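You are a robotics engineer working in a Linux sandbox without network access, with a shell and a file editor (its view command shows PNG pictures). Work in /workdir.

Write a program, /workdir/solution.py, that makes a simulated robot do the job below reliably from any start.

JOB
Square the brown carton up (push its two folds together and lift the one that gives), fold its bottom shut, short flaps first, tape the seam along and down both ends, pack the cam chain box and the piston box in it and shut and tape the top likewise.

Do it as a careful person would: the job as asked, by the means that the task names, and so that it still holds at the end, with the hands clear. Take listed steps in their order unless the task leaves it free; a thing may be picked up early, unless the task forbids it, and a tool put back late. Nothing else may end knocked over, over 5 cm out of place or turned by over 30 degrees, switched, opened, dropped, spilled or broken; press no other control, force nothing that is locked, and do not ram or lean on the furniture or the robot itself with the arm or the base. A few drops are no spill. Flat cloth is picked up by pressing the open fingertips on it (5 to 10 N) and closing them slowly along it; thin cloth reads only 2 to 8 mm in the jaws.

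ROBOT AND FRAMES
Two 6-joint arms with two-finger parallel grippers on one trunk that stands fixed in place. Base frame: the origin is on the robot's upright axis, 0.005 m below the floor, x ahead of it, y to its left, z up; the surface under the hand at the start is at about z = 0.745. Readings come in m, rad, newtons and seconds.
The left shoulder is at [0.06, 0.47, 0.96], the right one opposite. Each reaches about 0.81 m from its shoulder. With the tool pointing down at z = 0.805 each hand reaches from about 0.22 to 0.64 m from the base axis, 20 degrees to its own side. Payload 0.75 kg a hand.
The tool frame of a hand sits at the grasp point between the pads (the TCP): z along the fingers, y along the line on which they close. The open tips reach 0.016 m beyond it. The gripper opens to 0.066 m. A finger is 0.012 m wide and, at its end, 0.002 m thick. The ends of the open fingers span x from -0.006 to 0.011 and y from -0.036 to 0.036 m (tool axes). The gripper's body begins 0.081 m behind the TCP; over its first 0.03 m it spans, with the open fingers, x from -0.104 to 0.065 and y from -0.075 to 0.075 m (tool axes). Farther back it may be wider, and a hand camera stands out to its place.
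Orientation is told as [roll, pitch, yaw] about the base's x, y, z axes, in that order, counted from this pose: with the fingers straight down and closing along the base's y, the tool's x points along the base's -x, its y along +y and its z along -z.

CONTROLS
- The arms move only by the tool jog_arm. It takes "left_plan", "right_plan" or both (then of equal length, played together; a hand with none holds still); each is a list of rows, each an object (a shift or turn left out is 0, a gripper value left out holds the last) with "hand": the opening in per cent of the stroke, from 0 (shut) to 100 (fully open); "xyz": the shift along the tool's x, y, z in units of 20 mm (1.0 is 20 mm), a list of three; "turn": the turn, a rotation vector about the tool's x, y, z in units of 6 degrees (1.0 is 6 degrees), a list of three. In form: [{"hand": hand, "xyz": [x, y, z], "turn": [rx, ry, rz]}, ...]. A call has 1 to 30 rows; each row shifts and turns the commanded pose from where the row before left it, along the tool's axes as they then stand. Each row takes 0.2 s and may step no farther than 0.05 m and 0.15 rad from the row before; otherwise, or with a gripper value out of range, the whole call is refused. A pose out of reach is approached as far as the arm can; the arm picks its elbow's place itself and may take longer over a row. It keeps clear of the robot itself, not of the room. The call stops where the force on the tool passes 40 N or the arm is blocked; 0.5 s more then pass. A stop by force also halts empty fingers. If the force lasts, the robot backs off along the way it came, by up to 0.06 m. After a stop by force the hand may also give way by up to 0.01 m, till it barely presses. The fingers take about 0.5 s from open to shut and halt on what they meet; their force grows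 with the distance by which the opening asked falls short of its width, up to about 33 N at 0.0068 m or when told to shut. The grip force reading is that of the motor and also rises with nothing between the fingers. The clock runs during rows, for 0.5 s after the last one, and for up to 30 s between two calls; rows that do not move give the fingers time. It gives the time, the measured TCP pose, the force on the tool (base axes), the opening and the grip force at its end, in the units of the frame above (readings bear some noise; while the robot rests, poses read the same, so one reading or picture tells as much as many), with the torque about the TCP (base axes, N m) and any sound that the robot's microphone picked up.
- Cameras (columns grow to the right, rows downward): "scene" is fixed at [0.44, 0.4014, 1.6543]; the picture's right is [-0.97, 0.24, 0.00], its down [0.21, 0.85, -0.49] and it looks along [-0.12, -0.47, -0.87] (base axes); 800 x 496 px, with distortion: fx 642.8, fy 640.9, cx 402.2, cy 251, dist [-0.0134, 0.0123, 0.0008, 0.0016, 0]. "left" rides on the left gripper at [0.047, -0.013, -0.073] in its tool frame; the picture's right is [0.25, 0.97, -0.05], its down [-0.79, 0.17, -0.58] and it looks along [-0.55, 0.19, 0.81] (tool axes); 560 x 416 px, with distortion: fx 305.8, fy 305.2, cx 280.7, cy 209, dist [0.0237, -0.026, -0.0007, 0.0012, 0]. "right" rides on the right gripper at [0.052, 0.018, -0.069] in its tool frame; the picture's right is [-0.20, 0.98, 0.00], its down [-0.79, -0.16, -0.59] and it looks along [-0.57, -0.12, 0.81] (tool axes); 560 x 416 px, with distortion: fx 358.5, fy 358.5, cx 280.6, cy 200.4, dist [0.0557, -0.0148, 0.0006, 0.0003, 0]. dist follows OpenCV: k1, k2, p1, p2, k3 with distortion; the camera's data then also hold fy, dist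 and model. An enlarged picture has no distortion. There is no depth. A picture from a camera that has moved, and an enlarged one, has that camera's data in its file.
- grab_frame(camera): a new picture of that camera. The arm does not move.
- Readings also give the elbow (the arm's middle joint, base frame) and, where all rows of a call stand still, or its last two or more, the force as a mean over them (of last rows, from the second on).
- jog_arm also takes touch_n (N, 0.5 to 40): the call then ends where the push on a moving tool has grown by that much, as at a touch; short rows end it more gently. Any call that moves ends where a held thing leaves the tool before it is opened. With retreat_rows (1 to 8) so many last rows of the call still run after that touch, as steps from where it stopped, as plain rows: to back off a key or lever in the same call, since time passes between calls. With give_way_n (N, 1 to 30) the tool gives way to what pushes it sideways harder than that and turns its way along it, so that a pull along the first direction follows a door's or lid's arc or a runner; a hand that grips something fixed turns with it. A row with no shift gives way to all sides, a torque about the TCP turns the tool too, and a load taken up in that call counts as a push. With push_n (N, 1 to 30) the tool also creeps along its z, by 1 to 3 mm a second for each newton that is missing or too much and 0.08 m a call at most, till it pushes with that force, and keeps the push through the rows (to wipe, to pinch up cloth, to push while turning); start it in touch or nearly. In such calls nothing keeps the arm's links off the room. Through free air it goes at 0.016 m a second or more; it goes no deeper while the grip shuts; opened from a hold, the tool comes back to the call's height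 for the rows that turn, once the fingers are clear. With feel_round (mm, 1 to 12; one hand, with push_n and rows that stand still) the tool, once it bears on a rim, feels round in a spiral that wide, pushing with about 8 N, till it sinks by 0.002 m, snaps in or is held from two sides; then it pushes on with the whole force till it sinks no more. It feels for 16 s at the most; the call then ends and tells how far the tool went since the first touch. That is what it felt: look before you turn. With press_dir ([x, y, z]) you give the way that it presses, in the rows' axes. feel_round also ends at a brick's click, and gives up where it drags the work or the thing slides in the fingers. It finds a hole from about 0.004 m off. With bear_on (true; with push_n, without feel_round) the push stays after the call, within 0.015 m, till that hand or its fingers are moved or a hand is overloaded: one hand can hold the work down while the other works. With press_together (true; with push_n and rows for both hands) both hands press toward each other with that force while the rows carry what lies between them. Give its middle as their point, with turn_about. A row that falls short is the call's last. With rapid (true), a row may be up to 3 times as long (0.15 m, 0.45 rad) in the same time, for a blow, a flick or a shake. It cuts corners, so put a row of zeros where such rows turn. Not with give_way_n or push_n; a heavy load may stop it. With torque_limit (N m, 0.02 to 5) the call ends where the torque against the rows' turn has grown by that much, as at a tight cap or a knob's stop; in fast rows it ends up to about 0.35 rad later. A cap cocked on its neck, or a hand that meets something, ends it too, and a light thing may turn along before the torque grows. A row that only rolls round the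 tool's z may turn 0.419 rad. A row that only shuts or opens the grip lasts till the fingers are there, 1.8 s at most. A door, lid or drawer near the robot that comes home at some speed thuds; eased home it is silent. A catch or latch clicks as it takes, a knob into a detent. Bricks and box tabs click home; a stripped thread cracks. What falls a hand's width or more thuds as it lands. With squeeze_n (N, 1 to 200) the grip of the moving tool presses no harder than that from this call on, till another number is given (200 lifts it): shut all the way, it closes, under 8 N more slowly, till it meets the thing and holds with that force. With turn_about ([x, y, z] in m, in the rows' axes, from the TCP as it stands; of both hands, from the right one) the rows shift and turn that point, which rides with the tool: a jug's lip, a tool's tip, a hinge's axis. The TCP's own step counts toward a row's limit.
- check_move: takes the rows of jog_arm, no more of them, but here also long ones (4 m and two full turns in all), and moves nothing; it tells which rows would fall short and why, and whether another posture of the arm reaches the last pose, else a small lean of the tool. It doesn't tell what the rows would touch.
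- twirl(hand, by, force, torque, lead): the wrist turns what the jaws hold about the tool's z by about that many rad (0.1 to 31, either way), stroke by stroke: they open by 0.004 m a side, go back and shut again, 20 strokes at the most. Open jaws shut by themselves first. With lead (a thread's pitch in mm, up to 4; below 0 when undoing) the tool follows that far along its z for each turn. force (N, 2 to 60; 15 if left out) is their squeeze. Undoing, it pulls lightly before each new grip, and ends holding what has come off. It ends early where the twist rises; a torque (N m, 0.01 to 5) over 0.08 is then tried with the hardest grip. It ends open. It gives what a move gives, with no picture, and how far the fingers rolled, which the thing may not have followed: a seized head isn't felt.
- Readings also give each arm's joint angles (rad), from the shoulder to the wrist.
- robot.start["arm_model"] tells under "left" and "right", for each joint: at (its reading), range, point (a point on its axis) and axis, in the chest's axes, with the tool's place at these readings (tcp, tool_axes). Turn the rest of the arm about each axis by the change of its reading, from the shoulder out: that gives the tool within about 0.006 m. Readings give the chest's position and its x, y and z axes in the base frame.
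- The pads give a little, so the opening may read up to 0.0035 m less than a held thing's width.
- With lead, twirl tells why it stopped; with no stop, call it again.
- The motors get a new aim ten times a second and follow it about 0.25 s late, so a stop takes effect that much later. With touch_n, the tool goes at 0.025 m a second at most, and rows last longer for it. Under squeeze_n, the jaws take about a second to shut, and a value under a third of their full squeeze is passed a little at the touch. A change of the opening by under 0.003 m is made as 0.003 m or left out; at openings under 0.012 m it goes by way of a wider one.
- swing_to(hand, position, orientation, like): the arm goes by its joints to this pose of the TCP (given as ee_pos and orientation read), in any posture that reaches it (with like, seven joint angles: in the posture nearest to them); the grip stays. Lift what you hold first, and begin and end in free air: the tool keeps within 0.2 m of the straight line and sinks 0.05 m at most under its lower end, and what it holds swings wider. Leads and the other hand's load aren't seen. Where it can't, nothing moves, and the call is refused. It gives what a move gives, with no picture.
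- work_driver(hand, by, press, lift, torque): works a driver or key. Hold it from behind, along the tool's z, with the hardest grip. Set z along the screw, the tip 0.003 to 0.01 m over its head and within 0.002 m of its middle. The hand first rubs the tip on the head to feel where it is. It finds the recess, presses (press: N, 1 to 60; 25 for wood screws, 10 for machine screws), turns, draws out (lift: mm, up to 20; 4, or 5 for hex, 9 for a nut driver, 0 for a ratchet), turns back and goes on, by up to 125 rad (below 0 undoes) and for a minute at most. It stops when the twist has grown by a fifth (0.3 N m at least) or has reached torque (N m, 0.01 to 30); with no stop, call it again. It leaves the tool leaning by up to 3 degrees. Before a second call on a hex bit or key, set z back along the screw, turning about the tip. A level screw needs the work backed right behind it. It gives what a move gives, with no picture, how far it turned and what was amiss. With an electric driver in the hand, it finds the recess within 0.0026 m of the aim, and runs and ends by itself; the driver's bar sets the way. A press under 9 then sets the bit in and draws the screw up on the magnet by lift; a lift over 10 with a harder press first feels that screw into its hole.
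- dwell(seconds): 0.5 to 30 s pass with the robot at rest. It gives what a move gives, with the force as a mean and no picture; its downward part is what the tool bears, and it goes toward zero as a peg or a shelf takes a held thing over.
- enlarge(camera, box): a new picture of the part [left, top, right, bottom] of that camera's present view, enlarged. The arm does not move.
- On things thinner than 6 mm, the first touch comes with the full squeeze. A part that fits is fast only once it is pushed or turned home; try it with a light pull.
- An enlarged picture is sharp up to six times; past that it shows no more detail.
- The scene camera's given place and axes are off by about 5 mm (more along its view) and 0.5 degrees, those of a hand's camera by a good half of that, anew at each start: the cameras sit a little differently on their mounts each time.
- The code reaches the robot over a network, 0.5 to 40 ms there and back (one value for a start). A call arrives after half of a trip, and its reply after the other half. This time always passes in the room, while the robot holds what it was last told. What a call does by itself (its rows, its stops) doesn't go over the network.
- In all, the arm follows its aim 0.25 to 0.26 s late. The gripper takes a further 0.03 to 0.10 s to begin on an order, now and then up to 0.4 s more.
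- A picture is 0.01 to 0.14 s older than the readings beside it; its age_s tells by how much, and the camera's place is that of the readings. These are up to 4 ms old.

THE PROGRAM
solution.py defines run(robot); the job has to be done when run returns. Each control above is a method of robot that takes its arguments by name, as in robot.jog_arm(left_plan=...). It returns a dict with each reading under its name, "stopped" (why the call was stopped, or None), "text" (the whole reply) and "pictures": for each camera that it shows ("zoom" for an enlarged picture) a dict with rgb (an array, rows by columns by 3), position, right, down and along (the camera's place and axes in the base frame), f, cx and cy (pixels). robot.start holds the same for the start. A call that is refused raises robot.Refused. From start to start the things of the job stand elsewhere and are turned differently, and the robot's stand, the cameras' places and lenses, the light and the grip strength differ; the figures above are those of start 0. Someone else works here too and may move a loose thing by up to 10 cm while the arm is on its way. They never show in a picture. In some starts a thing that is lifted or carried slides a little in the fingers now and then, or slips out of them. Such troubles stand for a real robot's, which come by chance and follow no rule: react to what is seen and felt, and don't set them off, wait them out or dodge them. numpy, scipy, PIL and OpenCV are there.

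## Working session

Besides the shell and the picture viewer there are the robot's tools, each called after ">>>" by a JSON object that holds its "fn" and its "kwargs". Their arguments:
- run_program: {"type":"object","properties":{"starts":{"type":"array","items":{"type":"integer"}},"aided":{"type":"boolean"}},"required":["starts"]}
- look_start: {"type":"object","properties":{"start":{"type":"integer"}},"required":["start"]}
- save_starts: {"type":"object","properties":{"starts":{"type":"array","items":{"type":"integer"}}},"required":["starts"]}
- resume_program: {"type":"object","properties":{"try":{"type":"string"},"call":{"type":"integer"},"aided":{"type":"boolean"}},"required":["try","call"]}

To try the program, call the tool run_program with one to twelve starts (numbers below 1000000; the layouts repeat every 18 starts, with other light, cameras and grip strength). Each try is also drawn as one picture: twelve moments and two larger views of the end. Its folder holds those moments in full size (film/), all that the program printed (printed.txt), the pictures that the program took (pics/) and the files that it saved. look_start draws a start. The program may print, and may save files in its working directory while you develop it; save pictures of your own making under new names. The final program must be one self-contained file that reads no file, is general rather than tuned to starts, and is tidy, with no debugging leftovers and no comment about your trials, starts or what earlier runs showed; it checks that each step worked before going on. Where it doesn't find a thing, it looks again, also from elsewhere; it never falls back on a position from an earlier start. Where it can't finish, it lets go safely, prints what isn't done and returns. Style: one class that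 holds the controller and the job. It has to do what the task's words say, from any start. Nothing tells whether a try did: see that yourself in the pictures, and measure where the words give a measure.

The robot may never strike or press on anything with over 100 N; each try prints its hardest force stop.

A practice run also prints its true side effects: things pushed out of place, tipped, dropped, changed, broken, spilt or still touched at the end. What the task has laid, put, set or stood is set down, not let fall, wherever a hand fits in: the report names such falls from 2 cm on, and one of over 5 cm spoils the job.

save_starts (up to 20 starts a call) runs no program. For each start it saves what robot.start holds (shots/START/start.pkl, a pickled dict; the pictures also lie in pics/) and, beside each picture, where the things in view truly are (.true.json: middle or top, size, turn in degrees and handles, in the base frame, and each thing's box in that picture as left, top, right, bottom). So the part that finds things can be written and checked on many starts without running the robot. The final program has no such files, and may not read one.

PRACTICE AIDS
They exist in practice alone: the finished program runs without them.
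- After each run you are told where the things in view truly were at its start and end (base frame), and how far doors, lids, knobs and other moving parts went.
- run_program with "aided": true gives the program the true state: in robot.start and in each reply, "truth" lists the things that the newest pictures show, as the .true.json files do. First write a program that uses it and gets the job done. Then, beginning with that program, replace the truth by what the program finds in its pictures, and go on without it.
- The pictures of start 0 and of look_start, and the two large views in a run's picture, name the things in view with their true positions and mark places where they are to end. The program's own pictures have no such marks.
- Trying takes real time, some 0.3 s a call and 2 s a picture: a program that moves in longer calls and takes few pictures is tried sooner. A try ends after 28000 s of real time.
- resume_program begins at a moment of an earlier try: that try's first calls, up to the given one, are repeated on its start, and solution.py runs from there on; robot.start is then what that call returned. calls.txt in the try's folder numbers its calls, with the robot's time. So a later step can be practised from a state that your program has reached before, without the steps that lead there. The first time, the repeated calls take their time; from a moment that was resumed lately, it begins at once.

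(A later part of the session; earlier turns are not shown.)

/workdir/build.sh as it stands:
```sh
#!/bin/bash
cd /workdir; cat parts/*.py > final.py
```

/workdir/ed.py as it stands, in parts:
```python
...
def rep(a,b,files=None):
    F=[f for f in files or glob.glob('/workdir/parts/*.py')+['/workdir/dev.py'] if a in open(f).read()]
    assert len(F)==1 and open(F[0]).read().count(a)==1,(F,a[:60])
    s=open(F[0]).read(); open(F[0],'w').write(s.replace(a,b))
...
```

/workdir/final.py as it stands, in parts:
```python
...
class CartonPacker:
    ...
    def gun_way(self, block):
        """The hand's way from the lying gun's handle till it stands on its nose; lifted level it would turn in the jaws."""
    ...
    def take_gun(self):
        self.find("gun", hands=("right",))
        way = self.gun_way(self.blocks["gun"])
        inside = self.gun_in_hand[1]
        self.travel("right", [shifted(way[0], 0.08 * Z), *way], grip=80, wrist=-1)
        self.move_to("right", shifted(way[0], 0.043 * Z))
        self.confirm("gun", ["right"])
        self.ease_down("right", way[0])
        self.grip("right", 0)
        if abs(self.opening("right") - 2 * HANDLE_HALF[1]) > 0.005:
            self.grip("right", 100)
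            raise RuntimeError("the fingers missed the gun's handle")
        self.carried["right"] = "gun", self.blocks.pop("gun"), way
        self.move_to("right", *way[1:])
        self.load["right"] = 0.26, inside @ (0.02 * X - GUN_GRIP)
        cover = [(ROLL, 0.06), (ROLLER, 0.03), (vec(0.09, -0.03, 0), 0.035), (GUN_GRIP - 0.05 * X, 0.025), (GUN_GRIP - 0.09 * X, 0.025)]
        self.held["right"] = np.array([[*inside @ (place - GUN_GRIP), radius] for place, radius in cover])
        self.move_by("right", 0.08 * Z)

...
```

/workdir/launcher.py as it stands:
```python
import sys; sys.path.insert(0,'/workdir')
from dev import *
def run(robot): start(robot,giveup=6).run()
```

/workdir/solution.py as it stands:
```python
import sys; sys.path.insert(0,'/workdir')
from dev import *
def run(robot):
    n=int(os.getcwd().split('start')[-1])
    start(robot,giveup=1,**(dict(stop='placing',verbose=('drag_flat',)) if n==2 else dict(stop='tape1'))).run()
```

```bash
cd /workdir && cat ed.py && cat parts/15_cameras.py && sed -n 1,274p parts/05_pictures.py | grep -n "^def \|^[A-Z_]* =" 
```

```text
"""from ed import rep: exact, unique replacement in parts/*.py or dev.py"""
import glob,re
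def rep(a,b,files=None):
    F=[f for f in files or glob.glob('/workdir/parts/*.py')+['/workdir/dev.py'] if a in open(f).read()]
    assert len(F)==1 and open(F[0]).read().count(a)==1,(F,a[:60])
    s=open(F[0]).read(); open(F[0],'w').write(s.replace(a,b))
def redef(name,text):
    """replace the def of that name (function or method) in parts by text"""
    for f in glob.glob('/workdir/parts/*.py'):
        s=open(f).read(); m=re.search(r'^( *)def '+name+r'\(.*\n(?:\n*\1 .*\n)*',s,re.M)
        if m: open(f,'w').write(s[:m.start()]+(text.strip('\n')+'\n' if text else '')+s[m.end()+(0 if text else 1 if m[1] else 2):]); return
    raise KeyError(name)
    # ------------------------------------------------------------------------------ cameras
    def snap(self, camera):
        return self.view_from(camera, self.listen(self.robot.grab_frame(camera=camera))["pictures"][camera])

    def close_up(self, point, radius):
        """The scene camera's enlarged view of what lies within this radius of a point."""
        whole = self.view_from("scene", self.robot.start["pictures"]["scene"])
        pixel, depth = project(whole, point)
        size = vec(*whole.clear.shape[::-1])
        half = np.minimum(radius * whole.focal / depth, size / 2)
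        box = np.clip(pixel, half, size - half) + np.outer((-1, 1), half)
        return self.view_from("scene", self.listen(self.robot.enlarge(camera="scene", box=box.astype(int).ravel().tolist()))["pictures"]["zoom"])

    def view_from(self, camera, picture):
        """The picture freed of distortion, with the joints' readings at this moment."""
        lens = np.array([[picture["f"], 0, picture["cx"]], [0, picture.get("fy", picture["f"]), picture["cy"]], [0, 0, 1]])
        view = SimpleNamespace(camera=camera, focal=lens.diagonal()[:2], centre=lens[:2, 2], edges=None, near=0.33,
                               readings={hand: self.joints(hand) - self.offset[hand] for hand in HANDS})
        view.rgb, view.filled = (cv2.undistort(layer, lens, vec(*picture.get("dist", np.zeros(5))))
                                 for layer in (picture["rgb"], np.full(picture["rgb"].shape[:2], 255, np.uint8)))
        self.locate(view)
        self.mask_arms(view)
        return view

    def locate(self, view, play=0):
        """Works out where the view's camera truly was."""
        camera = view.camera
        carrier = forward(self.base[camera], view.readings[camera] + self.offset[camera] + play) if camera in HANDS else ORIGIN
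        view.eye, view.axes = composed(carrier, self.mount[camera])

    def mask_arms(self, view):
        """Marks the pixels that no part of the arms hides."""
        view.clear = view.filled // 255
        for hand in HANDS:
            q = view.readings[hand] + self.offset[hand]
            (position, rotation), (_, shoulder, elbow, *_), _ = chain(self.base[hand], q)
            balls = np.vstack([self.arm_balls(hand, q)[-7 if hand == view.camera else len(self.held[hand]):],
                               np.c_[np.linspace(shoulder - 0.08 * Z, elbow, 8), np.full(8, 0.045)]])
            for pixel, depth, radius in zip(*project(view, balls[:, :3]), balls[:, 3] + 0.008):
                if depth > radius + 0.03:
                    cv2.circle(view.clear, pixel.astype(int).tolist(), int(view.focal[0] * radius / depth), 0, -1)
            for side in (-1, 1):
                pixels, depth = project(view, position + (FINGER_CORNERS + self.opening(hand) / 2 * Y) * vec(1, side, 1) @ rotation.T)
                if depth.min() > 0:
                    cv2.fillConvexPoly(view.clear, cv2.convexHull(pixels.astype("i4")), 0)
        view.clear = cv2.erode(view.clear, np.ones((7, 7)), borderValue=0)

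    def look(self, hand, eye, target, rolls=range(0, 360, 30), wrist=0):
        """Takes the hand's camera to a place and faces the target. Gives a list of that view, empty if there is no way."""
        along, (place, axes) = unit(target - eye), self.mount[hand]
        other_arm, options = self.arm_balls(OTHER[hand], self.goal[OTHER[hand]]), []
        for roll in rolls:
            rotation = frame(along, np.cross(along, Z)) @ rot(Z * roll * DEG) @ rot(-X * 5 * DEG) @ axes.T  # above the fingers
            options += [q for q in self.postures(hand, (eye - rotation @ place, rotation))
                        if q[4] * wrist >= 0 and abs(q[4]) > 0.25 and q[2] > 0.75 and self.clearances(hand, q, other_arm).min() > 0.02]
        if not options:
            return []
        easiest = min(options, key=lambda q: abs(q - self.goal[hand]).sum())
        self.travel(hand, [forward(self.base[hand], easiest)], wrist=easiest[4])
        if hand in self.carried or self.opening(hand) > 0.06:
            self.dwell(0.5)
        else:
            self.grip(hand, 100)
        return [self.snap(hand)]

    def overview(self, hand):
        """Views from above of the hand's half of the table."""
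        stations = {"left": ((0.48, 0.42), (0.22, 0.2), (0, -0.1)), "right": ((-0.55, -0.55), (-0.3, -0.2))}[hand]
        return [view for y, target in stations for view in self.look(hand, vec(0.32, y, 1.2), vec(0.42, target, 0.75))]

    def rest(self, hand):
        """Takes the hand up and out to its own side."""
        self.travel(hand, [(vec(0.3, 0.6 * SIDE[hand], 1.1), frame(toward(-Z, X, 20), -X))], wrist=1)

    def calibrate(self, views):
        """Finds the joints' offsets and the cameras' mounts with which all views agree on where things are.

        This is a bundle adjustment. Gives the points that it used.
        """
        points, sightings = match_features(views)
        if len(points) < 60:
            raise RuntimeError("the cameras see too little to calibrate the arms")
        seen_in, point = sightings[:, :2].T.astype(int)
        flat = np.array([(pixel - views[i].centre) / views[i].focal for i, pixel in zip(seen_in, sightings[:, 2:])])
        spreads = {camera: np.repeat(spread, 3) for camera, spread in MOUNT_SPREAD.items()} | dict.fromkeys(range(len(views)), PLAY_SPREAD)
        for hand in HANDS:
            spreads[hand, "offset"], spreads[hand, "base"] = OFFSET_SPREAD, BASE_SPREAD
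        slot, prior = {key: k for k, key in enumerate(spreads)}, np.concatenate(list(spreads.values())) ** -2.0
        change, offset, base, mount = np.zeros((len(slot), 6)), self.offset, self.base, self.mount
        for tolerance in np.maximum(0.05 * 0.75 ** np.arange(24), 0.002):
            effect = np.zeros((len(views), 6, len(slot), 6))  # of the unknowns on the place and turn of each view
            for i, view in enumerate(views):
                self.locate(view, change[slot[i]])
                effect[i, :, slot[view.camera]] = np.kron(np.eye(2), view.axes)
                if view.camera in HANDS:
                    _, pivots, axes = chain(self.base[view.camera], view.readings[view.camera] + self.offset[view.camera])
                    effect[i, :, slot[i]] = effect[i, :, slot[view.camera, "offset"]] = np.c_[np.cross(axes, view.eye - pivots), axes].T
                    effect[i, :, slot[view.camera, "base"]] = np.eye(6) + np.kron([[0, 1], [0, 0]], skew(pivots[0] - view.eye))
            axes = np.array([view.axes for view in views])[seen_in]
            sight = points[point] - np.array([view.eye for view in views])[seen_in]
            local = np.einsum("nji,nj->ni", axes, sight)
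            depth = np.maximum(local[:, 2:], 0.05)
            error = local[:, :2] / depth - flat
            weight = (tolerance ** 2 + (error ** 2).sum(1, keepdims=True)) ** -0.5
            by_point = (axes[:, :, :2] - axes[:, :, 2:] * (local[:, :2] / depth)[:, None]).swapaxes(1, 2) * (weight / depth)[:, None]
            by_rest = np.concatenate([-by_point, by_point @ skew(sight)], 2) @ effect.reshape(len(views), 6, -1)[seen_in]
            rest = np.concatenate([by_rest, (error * weight)[..., None]], 2)
            sums = np.zeros((len(points), 3, 3 + rest.shape[2]))
            np.add.at(sums, point, by_point.swapaxes(1, 2) @ np.concatenate([by_point, rest], 2))
            follows = np.linalg.solve(sums[..., :3] + 10 * np.eye(3), sums[..., 3:])  # the points are eliminated first
            rest = (rest - by_point @ follows[point]).reshape(-1, rest.shape[2])
            normal = rest.T @ rest
            step = -np.linalg.solve(normal[:-1, :-1] + np.diag(prior), normal[:-1, -1] + prior * change.ravel())
            points, change = points - follows @ np.r_[step, 1], change + step.reshape(-1, 6)
            self.offset = {hand: offset[hand] + change[slot[hand, "offset"]] for hand in HANDS}
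            self.base = {hand: nudged(base[hand], change[slot[hand, "base"]]) for hand in HANDS}
            self.mount = {camera: nudged(mount[camera], change[slot[camera]]) for camera in mount}
        if np.median(norm(error)) > 0.003:
            raise RuntimeError("the cameras' views do not agree")
        return points[np.bincount(point, norm(error) < 0.003) >= 3]

2:def skew(a):
6:def project(view, points):
13:def rays(view, pixels):
18:def match_features(views):
51:def edge_distances(view):
66:def hidden(eye, points, blocks):
77:def lookup(layer, pixels):
82:def sighted(view, shape):
92:def edge_gap(view, pixels, way):
98:def support(view, pixels, way, reach):
104:def exposure(views, shape):
113:def agreement(views, shape):
123:def linearised(views, model, values, spread):
133:def refine(views, model, values, spread):
161:def sweep(views, model, seeds, reach, step, count):
178:def tinted(view, colour):
184:def colour_spots(views, colour, height):
201:def line(a, b, count, weight=1, normal=np.zeros(3)):
206:def circle(centre, radius):
211:def joined(*shapes):
215:def cylinder_shape(centre, radius, half):
222:def placed(shape, pose):
227:def box_shape(half, middle=np.zeros(3), rounding=0):
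237:CUBE = box_shape(np.ones(3))[0]
240:def outline(block):
246:def gun_shape():
255:def carton_shape(corner, folds):
```

```bash
cd /workdir && python3 - <<'E'
from ed import *
rep('''        way = self.gun_way(self.blocks["gun"])
''','''        way_home, way = self.gun_way(self.gun_home), self.gun_way(self.blocks["gun"])
''')
rep('''        self.carried["right"] = "gun", self.blocks.pop("gun"), way
''','''        del self.blocks["gun"]
        self.carried["right"] = "gun", self.gun_home, way_home
''')
E
./build.sh; cp launcher.py solution.py; timeout 550 python3 dry.py 081_start13 2>&1 | tail -5
```

```text
081_start13 ok tape_seam  r.arm:5 l.Fm:6 l.arm:4;packC  l.Fm:-8;packP  l.Fm:3;short2  r.Ft:0;tape_seam  r.arm:4 l.arm:3
```

>>> {"fn": "run_program", "kwargs": {"starts": [28,31,23,33,26,20], "aided": true}}

```text
start 28: the program ran to its end; ended at 1415 s after 700 calls; force stops 0; side effects: none; picture: runs/084_start28/film.png
truly, at the start (base frame, m): brown carton middle [0.312, -0.116, 0.738], turned -95.0 degrees; cam chain box middle [0.375, 0.271, 0.75], turned 168.0 degrees; brown carton inside top [0.267, -0.112, 0.825], turned -95.0 degrees; piston box middle [0.533, 0.183, 0.761], turned -110.0 degrees; brown carton left wall middle [0.315, -0.081, 0.745], turned to 2.0 degrees (shut 90.0, open 0.0); brown carton left top flap middle [0.404, -0.089, 0.745], turned to 0.0 degrees (shut 90.0, open 0.0); brown carton front top flap middle [0.405, -0.124, 0.738], turned to 0.0 degrees (shut 90.0, open 0.0); brown carton left bottom flap middle [0.225, -0.073, 0.745], turned to 0.0 degrees (shut 90.0, open 0.0); brown carton front bottom flap middle [0.218, -0.108, 0.738], turned to 0.0 degrees (shut 90.0, open 0.0); brown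 carton back wall middle [0.297, -0.285, 0.748], turned to 178.0 degrees (shut 90.0, open 0.0); brown carton back top flap middle [0.391, -0.293, 0.748], turned to 0.0 degrees (shut 90.0, open 0.0); brown carton back bottom flap middle [0.204, -0.277, 0.748], turned to 0.0 degrees (shut 90.0, open 0.0); carton leaflet middle [0.66, -0.109, 0.869], turned -98.0 degrees
truly, at the end (base frame, m): brown carton middle [0.405, -0.034, 0.789], turned -52.0 degrees; blue work t-shirt middle [0.418, -0.724, 0.78], its own corners (two of the hem, then the upper outer ends) [[0.355, -0.811, 0.738], [0.379, -0.785, 0.738], [0.436, -0.827, 0.767], [0.421, -0.824, 0.74]], the middle of its top edge [0.455, -0.664, 0.805], 13% lying open; red tape gun middle [0.374, -0.473, 0.765], turned -24.0 degrees
truly, parts that move: brown carton left wall turns from 90 (shut) to 0 (open) degrees: 2 at the start, 2 to 133.1 on the way, 87.9 at the end; brown carton left top flap turns from 90 (shut) to 0 (open) degrees: 0 at the start, 0 to 152.9 on the way, 93.4 at the end; brown carton front top flap turns from 90 (shut) to 0 (open) degrees: 0 at the start, 0 to 90.4 on the way, 90.4 at the end; brown carton left bottom flap turns from 90 (shut) to 0 (open) degrees: 0 at the start, 0 to 151.2 on the way, 89.7 at the end; brown carton front bottom flap turns from 90 (shut) to 0 (open) degrees: 0 at the start, 0 to 90.4 on the way, 90 at the end; brown carton back wall turns from 90 (shut) to 0 (open) degrees: 178 at the start, 46.9 to 178 on the way, 92.1 at the end; brown carton back top flap turns from 90 (shut) to 0 (open) degrees: 0 at the start, -2.9 to 90.3 on the way, 90.2 at the end; brown carton back bottom flap turns from 90 (shut) to 0 (open) degrees: 0 at the start, 0 to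 90.3 on the way, 90 at the end

start 31: the program ran to its end; ended at 1536 s after 767 calls; force stops 0; side effects: none; picture: runs/084_start31/film.png
truly, at the start (base frame, m): brown carton middle [0.37, -0.101, 0.746], turned -62.0 degrees; cam chain box middle [0.327, 0.134, 0.757], turned -176.0 degrees; brown carton inside top [0.331, -0.121, 0.832], turned -62.0 degrees; piston box middle [0.442, 0.165, 0.769], turned 172.0 degrees; brown carton left bottom flap middle [0.274, -0.112, 0.753], turned to 0.0 degrees (shut 90.0, open 0.0); brown carton front bottom flap middle [0.287, -0.145, 0.746], turned to 0.0 degrees (shut 90.0, open 0.0); brown carton left wall middle [0.353, -0.07, 0.753], turned to 2.0 degrees (shut 90.0, open 0.0); brown carton left top flap middle [0.433, -0.027, 0.753], turned to 0.0 degrees (shut 90.0, open 0.0); brown carton back bottom flap middle [0.367, -0.295, 0.755], turned to 0.0 degrees (shut 90.0, open 0.0); brown carton front top flap middle [0.453, -0.057, 0.746], turned to 0.0 degrees (shut 90.0, open 0.0); brown carton back wall middle [0.45, -0.251, 0.755], turned to 178.0 degrees (shut 90.0, open 0.0); brown carton back top flap middle [0.533, -0.207, 0.755], turned to 0.0 degrees (shut 90.0, open 0.0)
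truly, at the end (base frame, m): brown carton middle [0.464, -0.018, 0.796], turned -50.0 degrees; red tape gun middle [0.533, -0.479, 0.773], turned 20.0 degrees
truly, parts that move: brown carton left bottom flap turns from 90 (shut) to 0 (open) degrees: 0 at the start, 0 to 148.1 on the way, 89.7 at the end; brown carton front bottom flap turns from 90 (shut) to 0 (open) degrees: 0 at the start, 0 to 90.3 on the way, 90 at the end; brown carton left wall turns from 90 (shut) to 0 (open) degrees: 2 at the start, 2 to 131.2 on the way, 88.3 at the end; brown carton left top flap turns from 90 (shut) to 0 (open) degrees: 0 at the start, 0 to 151.1 on the way, 92.3 at the end; brown carton back bottom flap turns from 90 (shut) to 0 (open) degrees: 0 at the start, 0 to 90.3 on the way, 90 at the end; brown carton front top flap turns from 90 (shut) to 0 (open) degrees: 0 at the start, 0 to 90.3 on the way, 90.3 at the end; brown carton back wall turns from 90 (shut) to 0 (open) degrees: 178 at the start, 48.8 to 178 on the way, 91.7 at the end; brown carton back top flap turns from 90 (shut) to 0 (open) degrees: 0 at the start, -1.6 to 90.3 on the way, 90.2 at the end

start 23: the program ran to its end; ended at 1480 s after 764 calls; force stops 0; side effects: none; picture: runs/084_start23/film.png
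truly, at the start (base frame, m): brown carton middle [0.422, -0.101, 0.742], turned -87.0 degrees; cam chain box middle [0.325, 0.145, 0.753], turned 5.0 degrees; brown carton inside top [0.377, -0.103, 0.828], turned -87.0 degrees; piston box middle [0.479, 0.146, 0.764], turned -108.0 degrees; brown carton left bottom flap middle [0.33, -0.071, 0.749], turned to 0.0 degrees (shut 90.0, open 0.0); brown carton front bottom flap middle [0.328, -0.106, 0.742], turned to 0.0 degrees (shut 90.0, open 0.0); brown carton left wall middle [0.42, -0.066, 0.749], turned to 2.0 degrees (shut 90.0, open 0.0); brown carton back bottom flap middle [0.337, -0.276, 0.751], turned to 0.0 degrees (shut 90.0, open 0.0); brown carton back wall middle [0.431, -0.271, 0.751], turned to 178.0 degrees (shut 90.0, open 0.0); brown carton left top flap middle [0.509, -0.061, 0.749], turned to 0.0 degrees (shut 90.0, open 0.0); brown carton front top flap middle [0.515, -0.096, 0.742], turned to 0.0 degrees (shut 90.0, open 0.0); brown carton back top flap middle [0.525, -0.265, 0.751], turned to 0.0 degrees (shut 90.0, open 0.0)
truly, at the end (base frame, m): brown carton middle [0.462, -0.01, 0.792], turned -49.0 degrees; red tape gun middle [0.499, -0.522, 0.769], turned -10.0 degrees
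truly, parts that move: brown carton left bottom flap turns from 90 (shut) to 0 (open) degrees: 0 at the start, 0 to 150.2 on the way, 89.7 at the end; brown carton front bottom flap turns from 90 (shut) to 0 (open) degrees: 0 at the start, 0 to 90.3 on the way, 90 at the end; brown carton left wall turns from 90 (shut) to 0 (open) degrees: 2 at the start, 2 to 131.9 on the way, 88 at the end; brown carton back bottom flap turns from 90 (shut) to 0 (open) degrees: 0 at the start, 0 to 90.3 on the way, 90 at the end; brown carton back wall turns from 90 (shut) to 0 (open) degrees: 178 at the start, 48.2 to 178 on the way, 92 at the end; brown carton left top flap turns from 90 (shut) to 0 (open) degrees: 0 at the start, 0 to 151.5 on the way, 92.4 at the end; brown carton front top flap turns from 90 (shut) to 0 (open) degrees: 0 at the start, 0 to 90.3 on the way, 90.3 at the end; brown carton back top flap turns from 90 (shut) to 0 (open) degrees: 0 at the start, -1.5 to 90.3 on the way, 90.2 at the end

start 33: the program ran to its end; ended at 1468 s after 736 calls; force stops 0; side effects: none; picture: runs/084_start33/film.png
truly, at the start (base frame, m): brown carton middle [0.433, -0.11, 0.735], turned -84.0 degrees; cam chain box middle [0.446, 0.224, 0.747], turned 14.0 degrees; brown carton inside top [0.388, -0.115, 0.822], turned -84.0 degrees; piston box middle [0.571, 0.158, 0.758], turned 150.0 degrees; brown carton back bottom flap middle [0.356, -0.289, 0.745], turned to 0.0 degrees (shut 90.0, open 0.0); brown carton front bottom flap middle [0.339, -0.119, 0.735], turned to 0.0 degrees (shut 90.0, open 0.0); brown carton back wall middle [0.449, -0.28, 0.745], turned to 178.0 degrees (shut 90.0, open 0.0); brown carton left bottom flap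 middle [0.34, -0.084, 0.742], turned to 0.0 degrees (shut 90.0, open 0.0); brown carton left wall middle [0.429, -0.075, 0.742], turned to 2.0 degrees (shut 90.0, open 0.0); brown carton back top flap middle [0.543, -0.27, 0.745], turned to 0.0 degrees (shut 90.0, open 0.0); brown carton front top flap middle [0.526, -0.101, 0.735], turned to 0.0 degrees (shut 90.0, open 0.0); brown carton left top flap middle [0.519, -0.067, 0.742], turned to 0.0 degrees (shut 90.0, open 0.0); red tape gun middle [0.503, -0.491, 0.763], turned 9.0 degrees; carton leaflet middle [0.786, -0.122, 0.866], turned -99.0 degrees
truly, at the end (base frame, m): brown carton middle [0.473, -0.013, 0.786], turned -50.0 degrees; red tape gun middle [0.503, -0.491, 0.763], turned 9.0 degrees; blue work t-shirt middle [0.539, -0.748, 0.779], its own corners (two of the hem, then the upper outer ends) [[0.477, -0.835, 0.735], [0.502, -0.808, 0.735], [0.558, -0.851, 0.764], [0.544, -0.847, 0.737]], the middle of its top edge [0.573, -0.696, 0.812], 12% lying open
truly, parts that move: brown carton back bottom flap turns from 90 (shut) to 0 (open) degrees: 0 at the start, 0 to 90.3 on the way, 90 at the end; brown carton front bottom flap turns from 90 (shut) to 0 (open) degrees: 0 at the start, 0 to 90.3 on the way, 90 at the end; brown carton back wall turns from 90 (shut) to 0 (open) degrees: 178 at the start, 47.7 to 178 on the way, 92.2 at the end; brown carton left bottom flap turns from 90 (shut) to 0 (open) degrees: 0 at the start, 0 to 150.6 on the way, 89.7 at the end; brown carton left wall turns from 90 (shut) to 0 (open) degrees: 2 at the start, 2 to 132.3 on the way, 87.8 at the end; brown carton back top flap turns from 90 (shut) to 0 (open) degrees: 0 at the start, -2.1 to 90.3 on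 the way, 90.2 at the end; brown carton front top flap turns from 90 (shut) to 0 (open) degrees: 0 at the start, 0 to 90.3 on the way, 90.3 at the end; brown carton left top flap turns from 90 (shut) to 0 (open) degrees: 0 at the start, 0 to 152.1 on the way, 92.8 at the end

start 26: the program ran to its end; ended at 1476 s after 735 calls; force stops 0; side effects: none; picture: runs/084_start26/film.png
truly, at the start (base frame, m): brown carton middle [0.419, -0.091, 0.752], turned -81.0 degrees; cam chain box middle [0.359, 0.222, 0.763], turned -66.0 degrees; brown carton inside top [0.374, -0.098, 0.838], turned -81.0 degrees; piston box middle [0.459, 0.171, 0.774], turned 125.0 degrees; brown carton left bottom flap middle [0.324, -0.071, 0.758], turned to 0.0 degrees (shut 90.0, open 0.0); brown carton front bottom flap middle [0.326, -0.106, 0.752], turned to 0.0 degrees (shut 90.0, open 0.0); brown carton left wall middle [0.413, -0.056, 0.758], turned to 2.0 degrees (shut 90.0, open 0.0); brown carton back bottom flap middle [0.353, -0.274, 0.761], turned to 0.0 degrees (shut 90.0, open 0.0); brown carton back wall middle [0.445, -0.259, 0.761], turned to 178.0 degrees (shut 90.0, open 0.0); brown carton left top flap middle [0.502, -0.042, 0.758], turned to 0.0 degrees (shut 90.0, open 0.0); brown carton front top flap middle [0.511, -0.076, 0.752], turned to 0.0 degrees (shut 90.0, open 0.0); brown carton right bottom flap middle [0.362, -0.308, 0.755], turned to -0.0 degrees (shut 90.0, open 0.0); brown carton right wall middle [0.451, -0.294, 0.755], turned to 2.0 degrees (shut 90.0, open 0.0); brown carton back top flap middle [0.538, -0.244, 0.761], turned to 0.0 degrees (shut 90.0, open 0.0); brown carton right top flap middle [0.54, -0.279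, 0.755], turned to -0.0 degrees (shut 90.0, open 0.0); blue towel tub middle [0.558, 0.457, 0.782], turned -85.0 degrees
truly, at the end (base frame, m): brown carton middle [0.464, -0.007, 0.802], turned -48.0 degrees; red tape gun middle [0.489, -0.478, 0.779], turned 31.0 degrees; blue towel tub middle [0.558, 0.457, 0.782], turned -85.0 degrees
truly, parts that move: brown carton left bottom flap turns from 90 (shut) to 0 (open) degrees: 0 at the start, 0 to 148.3 on the way, 89.7 at the end; brown carton front bottom flap turns from 90 (shut) to 0 (open) degrees: 0 at the start, 0 to 90.3 on the way, 90 at the end; brown carton left wall turns from 90 (shut) to 0 (open) degrees: 2 at the start, 2 to 131.8 on the way, 87.9 at the end; brown carton back bottom flap turns from 90 (shut) to 0 (open) degrees: 0 at the start, 0 to 90.3 on the way, 90 at the end; brown carton back wall turns from 90 (shut) to 0 (open) degrees: 178 at the start, 48.2 to 178 on the way, 92.1 at the end; brown carton left top flap turns from 90 (shut) to 0 (open) degrees: 0 at the start, 0 to 150.3 on the way, 91.7 at the end; brown carton front top flap turns from 90 (shut) to 0 (open) degrees: 0 at the start, -0.3 to 90.3 on the way, 90.3 at the end; brown carton right bottom flap turns from 90 (shut) to 0 (open) degrees: -0 at the start, -0 to 147.8 on the way, 89.7 at the end

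start 20: the program ran to its end; ended at 1433 s after 733 calls; force stops 0; side effects: none; picture: runs/084_start20/film.png
truly, at the start (base frame, m): brown carton middle [0.295, -0.158, 0.742], turned -87.0 degrees; cam chain box middle [0.333, 0.177, 0.754], turned -95.0 degrees; brown carton inside top [0.251, -0.161, 0.829], turned -87.0 degrees; piston box middle [0.464, 0.18, 0.765], turned -123.0 degrees; brown carton back top flap middle [0.398, -0.323, 0.752], turned to 0.0 degrees (shut 90.0, open 0.0); brown carton front top flap middle [0.389, -0.153, 0.742], turned to 0.0 degrees (shut 90.0, open 0.0); brown carton back wall middle [0.304, -0.328, 0.752], turned to 178.0 degrees (shut 90.0, open 0.0); brown carton left top flap middle [0.383, -0.119, 0.749], turned to 0.0 degrees (shut 90.0, open 0.0); brown carton left wall middle [0.293, -0.123, 0.749], turned to 2.0 degrees (shut 90.0, open 0.0); brown carton right top flap middle [0.396, -0.358, 0.745], turned to -0.0 degrees (shut 90.0, open 0.0); brown carton right wall middle [0.306, -0.363, 0.745], turned to 2.0 degrees (shut 90.0, open 0.0); brown carton back bottom flap middle [0.211, -0.333, 0.752], turned to 0.0 degrees (shut 90.0, open 0.0); brown carton front bottom flap middle [0.202, -0.163, 0.742], turned to 0.0 degrees (shut 90.0, open 0.0); brown carton left bottom flap middle [0.204, -0.128, 0.749], turned to 0.0 degrees (shut 90.0, open 0.0); brown carton right bottom flap middle [0.216, -0.368, 0.745], turned to -0.0 degrees (shut 90.0, open 0.0); carton leaflet middle [0.682, -0.118, 0.873], turned -84.0 degrees
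truly, at the end (base frame, m): brown carton middle [0.446, -0.02, 0.793], turned -50.0 degrees; red tape gun middle [0.47, -0.527, 0.769], turned 8.0 degrees; blue work t-shirt middle [0.533, -0.749, 0.786], its own corners (two of the hem, then the upper outer ends) [[0.485, -0.845, 0.742], [0.505, -0.814, 0.742], [0.567, -0.848, 0.771], [0.553, -0.846, 0.744]], the middle of its top edge [0.558, -0.692, 0.819], 12% lying open
truly, parts that move: brown carton back top flap turns from 90 (shut) to 0 (open) degrees: 0 at the start, -3.1 to 90.3 on the way, 90.2 at the end; brown carton front top flap turns from 90 (shut) to 0 (open) degrees: 0 at the start, -0.4 to 90.3 on the way, 90.3 at the end; brown carton back wall turns from 90 (shut) to 0 (open) degrees: 178 at the start, 50.1 to 178 on the way, 92.2 at the end; brown carton left top flap turns from 90 (shut) to 0 (open) degrees: 0 at the start, 0 to 151.3 on the way, 92.4 at the end; brown carton left wall turns from 90 (shut) to 0 (open) degrees: 2 at the start, 2 to 129.9 on the way, 87.8 at the end; brown carton right top flap turns from 90 (shut) to 0 (open) degrees: -0 at the start, -0 to 147.7 on the way, 90.4 at the end; brown carton right wall turns from 90 (shut) to 0 (open) degrees: 2 at the start, 2 to 129.9 on the way, 87.8 at the end; brown carton back bottom flap turns from 90 (shut) to 0 (open) degrees: 0 at the start, 0 to 90.3 on the way, 90 at the end
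```

```bash
cd /workdir; for s in 28 31 23 33 26 20; do echo "== $s"; grep -c MARK runs/084_start$s/log.txt; grep -v "^MARK" runs/084_start$s/log.txt | cut -c1-260; grep -o "tape([^)]*)" runs/084_start$s/log.txt; done; python3 t_tape.py 084_start28 084_start31 084_start23 084_start33 084_start26 084_start20
```

```text
== 28
26
The carton is packed and taped.
tape(63 62 64 63 65 64 63 65 67 94 111 100 63 63 25 17)
tape(23 60 63 64 62 65 59 75 96 105 94 67 nan nan 24 26)
== 31
27
FAIL ['pack:1323', 'lay_in:1309', 'pick_box:1237', 'play:642']  cam86 cam86(-12 -3 1 1) cam61    l(1 -1 -0)(0 -2 -0)N r(0 0 -0)(-6 -2 -6)N  
Trouble: a move was stopped (stopped in row 5 (left hand): the held thing left the tool; the commanded pose is now the measured one).
The carton is packed and taped.
tape(71 nan nan nan 74 75 76 98 118 130 112 75 64 60 29 32)
tape(73 73 73 77 73 91 109 121 119 102 70 72 58 55 25 37)
== 23
28
The carton is packed and taped.
tape(80 76 79 80 81 78 84 107 123 124 128 108 75 74 19 24)
tape(81 78 83 80 78 82 110 125 131 138 113 86 67 62 42 42)
== 33
28
The carton is packed and taped.
tape(67 68 71 69 69 74 71 70 64 67 89 100 68 70 30 21)
tape(69 66 68 70 68 68 70 70 66 84 95 81 65 66 27 21)
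== 26
28
The carton is packed and taped.
tape(100 105 106 97 109 105 120 137 141 136 120 103 72 nan 38 53)
tape(106 103 103 109 114 126 133 138 130 117 103 111 69 62 nan nan)
== 20
27
The carton is packed and taped.
tape(76 80 80 84 79 80 89 124 137 145 138 95 53 50 19 25)
tape(79 83 79 83 83 109 127 137 137 126 95 85 51 46 24 nan)
```

View /workdir/view/a.png

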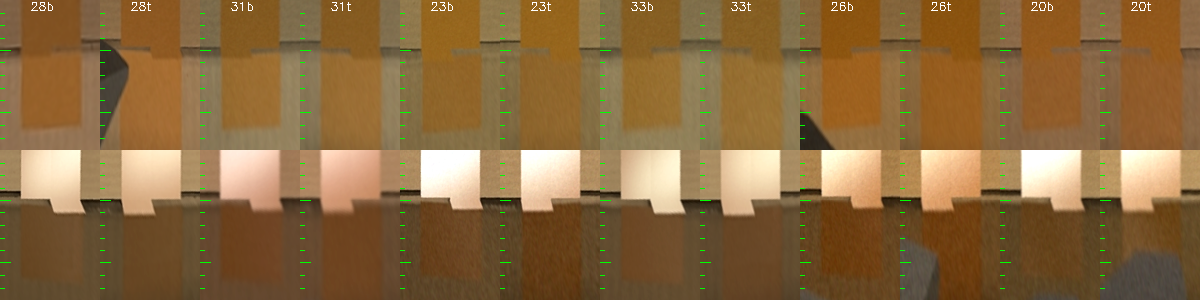

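```bash
cd /workdir && cp -r parts bak/parts_084 && cp final.py solution.py
```

```text
(no output)
```

>>> {"fn": "run_program", "kwargs": {"starts": [36,37]}}

```text
start 36: the program ran to its end; ended at 1401 s after 696 calls; force stops 0; side effects: none; picture: runs/085_start36/film.png
truly, at the start (base frame, m): brown carton middle [0.364, -0.133, 0.747], turned -97.0 degrees; cam chain box middle [0.354, 0.149, 0.759], turned -94.0 degrees; brown carton inside top [0.32, -0.128, 0.834], turned -97.0 degrees; piston box middle [0.491, 0.141, 0.77], turned 86.0 degrees; brown carton left wall middle [0.368, -0.098, 0.754], turned to 2.0 degrees (shut 90.0, open 0.0); brown carton left bottom flap middle [0.279, -0.087, 0.754], turned to 0.0 degrees (shut 90.0, open 0.0); brown carton front bottom flap middle [0.271, -0.122, 0.747], turned to 0.0 degrees (shut 90.0, open 0.0); brown carton left top flap middle [0.458, -0.108, 0.754], turned to 0.0 degrees (shut 90.0, open 0.0); brown carton front top flap middle [0.458, -0.144, 0.747], turned to 0.0 degrees (shut 90.0, open 0.0); brown carton back wall middle [0.345, -0.301, 0.757], turned to 178.0 degrees (shut 90.0, open 0.0); brown carton back bottom flap middle [0.251, -0.291, 0.757], turned to 0.0 degrees (shut 90.0, open 0.0); brown carton back top flap middle [0.438, -0.312, 0.757], turned to 0.0 degrees (shut 90.0, open 0.0); carton leaflet middle [0.67, -0.219, 0.878], turned -119.0 degrees; red tape gun middle [0.394, -0.51, 0.774], turned 25.0 degrees
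truly, at the end (base frame, m): brown carton middle [0.418, -0.028, 0.798], turned -52.0 degrees; red tape gun middle [0.396, -0.509, 0.774], turned 24.0 degrees; blue work t-shirt middle [0.473, -0.783, 0.791], its own corners (two of the hem, then the upper outer ends) [[0.414, -0.872, 0.747], [0.438, -0.844, 0.747], [0.495, -0.885, 0.776], [0.482, -0.882, 0.749]], the middle of its top edge [0.504, -0.729, 0.824], 12% lying open
truly, parts that move: brown carton left wall turns from 90 (shut) to 0 (open) degrees: 2 at the start, 2 to 133.3 on the way, 87.8 at the end; brown carton left bottom flap turns from 90 (shut) to 0 (open) degrees: 0 at the start, 0 to 150.1 on the way, 89.7 at the end; brown carton front bottom flap turns from 90 (shut) to 0 (open) degrees: 0 at the start, 0 to 90.3 on the way, 90 at the end; brown carton left top flap turns from 90 (shut) to 0 (open) degrees: 0 at the start, 0 to 151.3 on the way, 92.3 at the end; brown carton front top flap turns from 90 (shut) to 0 (open) degrees: 0 at the start, 0 to 90.3 on the way, 90.3 at the end; brown carton back wall turns from 90 (shut) to 0 (open) degrees: 178 at the start, 46.7 to 178 on the way, 92.2 at the end; brown carton back bottom flap turns from 90 (shut) to 0 (open) degrees: 0 at the start, 0 to 90.3 on the way, 90 at the end; brown carton back top flap turns from 90 (shut) to 0 (open) degrees: 0 at the start, -3 to 90.3 on the way, 90.2 at the end
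The carton is packed and taped.

start 37: the program ran to its end; ended at 1503 s after 764 calls; force stops 0; side effects: none; picture: runs/085_start37/film.png
truly, at the start (base frame, m): brown carton middle [0.497, -0.258, 0.749], turned -125.0 degrees; cam chain box middle [0.376, 0.102, 0.76], turned 91.0 degrees; brown carton inside top [0.461, -0.232, 0.835], turned -125.0 degrees; piston box middle [0.536, 0.017, 0.772], turned 150.0 degrees; brown carton back bottom flap middle [0.322, -0.342, 0.758], turned to 0.0 degrees (shut 90.0, open 0.0); brown carton left bottom flap middle [0.444, -0.177, 0.755], turned to 0.0 degrees (shut 90.0, open 0.0); brown carton back wall middle [0.398, -0.397, 0.758], turned to 178.0 degrees (shut 90.0, open 0.0); brown carton front bottom flap middle [0.42, -0.204, 0.749], turned to 0.0 degrees (shut 90.0, open 0.0); brown carton left wall middle [0.517, -0.23, 0.755], turned to 2.0 degrees (shut 90.0, open 0.0); brown carton back top flap middle [0.475, -0.451, 0.758], turned to 0.0 degrees (shut 90.0, open 0.0); brown carton front top flap middle [0.573, -0.313, 0.749], turned to 0.0 degrees (shut 90.0, open 0.0); brown carton left top flap middle [0.591, -0.282, 0.755], turned to 0.0 degrees (shut 90.0, open 0.0)
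truly, at the end (base frame, m): brown carton middle [0.46, -0.016, 0.799], turned -49.0 degrees; red tape gun middle [0.454, -0.688, 0.776], turned 27.0 degrees
truly, parts that move: brown carton back bottom flap turns from 90 (shut) to 0 (open) degrees: 0 at the start, 0 to 90.3 on the way, 90 at the end; brown carton left bottom flap turns from 90 (shut) to 0 (open) degrees: 0 at the start, 0 to 147.4 on the way, 89.7 at the end; brown carton back wall turns from 90 (shut) to 0 (open) degrees: 178 at the start, 48 to 178 on the way, 92.1 at the end; brown carton front bottom flap turns from 90 (shut) to 0 (open) degrees: 0 at the start, 0 to 90.3 on the way, 90 at the end; brown carton left wall turns from 90 (shut) to 0 (open) degrees: 2 at the start, 2 to 132 on the way, 87.9 at the end; brown carton back top flap turns from 90 (shut) to 0 (open) degrees: 0 at the start, -2 to 90.3 on the way, 90.2 at the end; brown carton front top flap turns from 90 (shut) to 0 (open) degrees: 0 at the start, 0 to 90.3 on the way, 90.3 at the end; brown carton left top flap turns from 90 (shut) to 0 (open) degrees: 0 at the start, 0 to 152.1 on the way, 92.8 at the end
The carton is packed and taped.
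```

View /workdir/runs/085_start37/film.png

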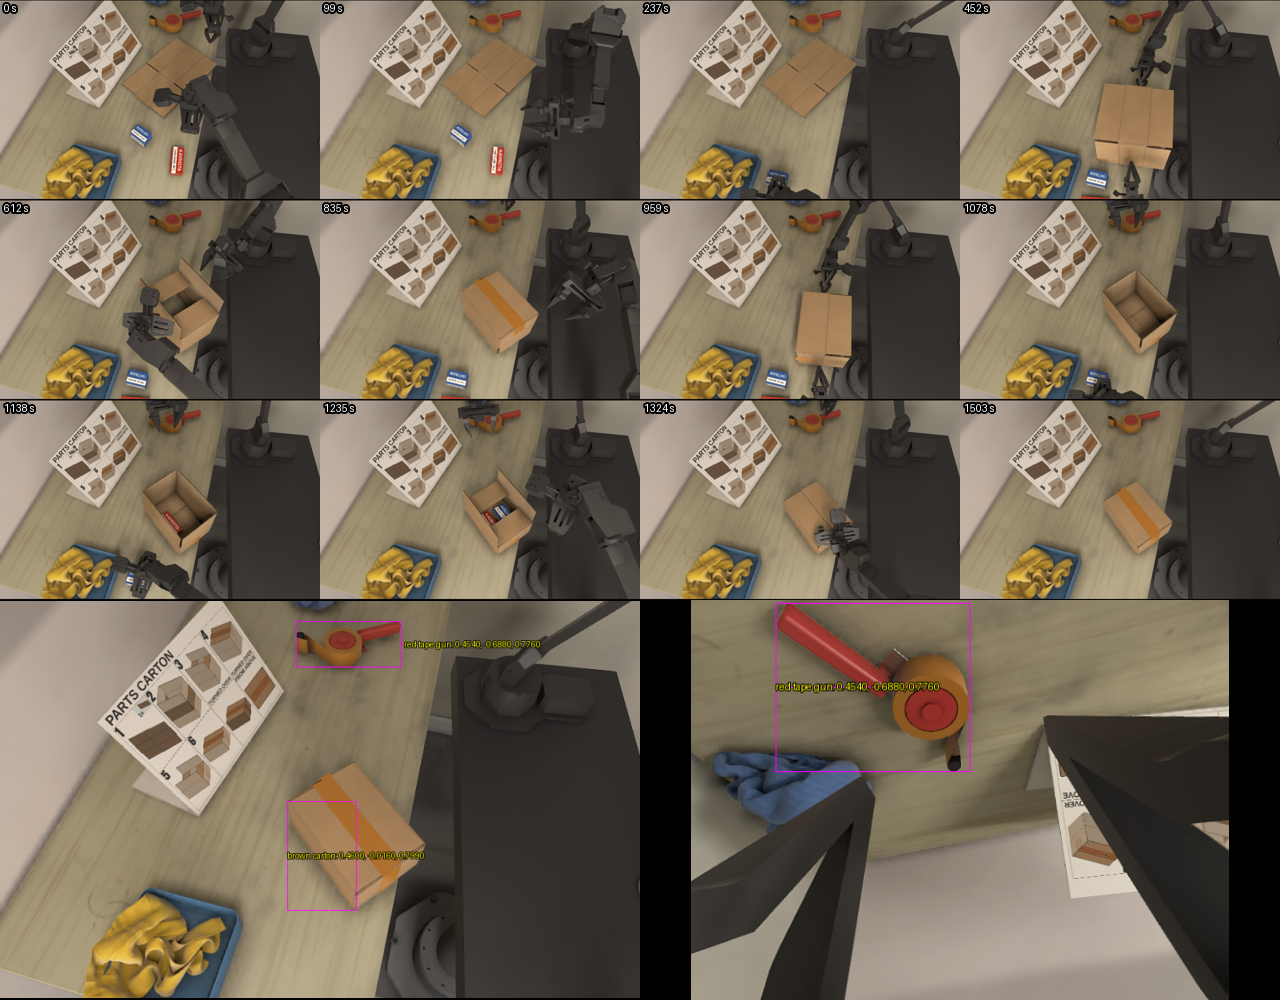

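```bash
cd /workdir; cp launcher.py solution.py; grep -l "left the tool" runs/*/log.txt | while read f; do echo $f; grep -B1 "left the tool" $f | grep FAIL | cut -c1-130; grep -B2 "left the tool" $f | grep MARK | cut -c1-40; done; ls runs | tail -45 | tr '\n' ' '
```

```text
runs/076_start0/log.txt
FAIL ['park_box:1210', 'play:610']  car88(0 0 0 -1) cam79(4 -1 0 -0) cam90    l(0 -1 -0)10N r(0 0 0)2N  
FAIL ['park_box:1210', 'play:610']  car88(0 0 0 -1) cam77(3 0 0 -0) cam89    l(1 0 0)2N r(0 0 0)2N  
runs/077_start4/log.txt
FAIL ['pack:1273', 'lay_in:1259', 'pick_box:1198', 'play:627']  cam93 cam93(1 0 0 -0) cam90    l(1 0 0)1N r(0 0 0)4N  
MARK placing @976.0@   car97 car91(0 0 1
runs/080_start8/log.txt
FAIL ['shut_and_tape:1631', 'tape_seam:1602', 'play:628']  79(170 3 29)d-0s5    l(1 0 3)3N r(0 0 2)5N b[91 90 87 88] 
MARK take_gun @663.1@   gun90(-3 0 0 -1)
runs/084_start31/log.txt
FAIL ['pack:1323', 'lay_in:1309', 'pick_box:1237', 'play:642']  cam86 cam86(-12 -3 1 1) cam61    l(1 -1 -0)(0 -2 -0)N r(0 0 -0)(-6
MARK placing @998.9@   car87 car87(-2 -2
073_start14 074_start12 074_start14 074_start5 075_start12 075_start14 075_start5 076_start0 076_start1 076_start2 076_start3 077_start0 077_start1 077_start2 077_start4 077_start6 077_start7 078_start2 079_start2 080_start10 080_start11 080_start13 080_start15 080_start16 080_start17 080_start2 080_start8 080_start9 081_start10 081_start12 081_start13 081_start15 081_start16 081_start2 081_start5 082_start13 083_start2 084_start20 084_start23 084_start26 084_start28 084_start31 084_start33 085_start36 085_start37 
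```

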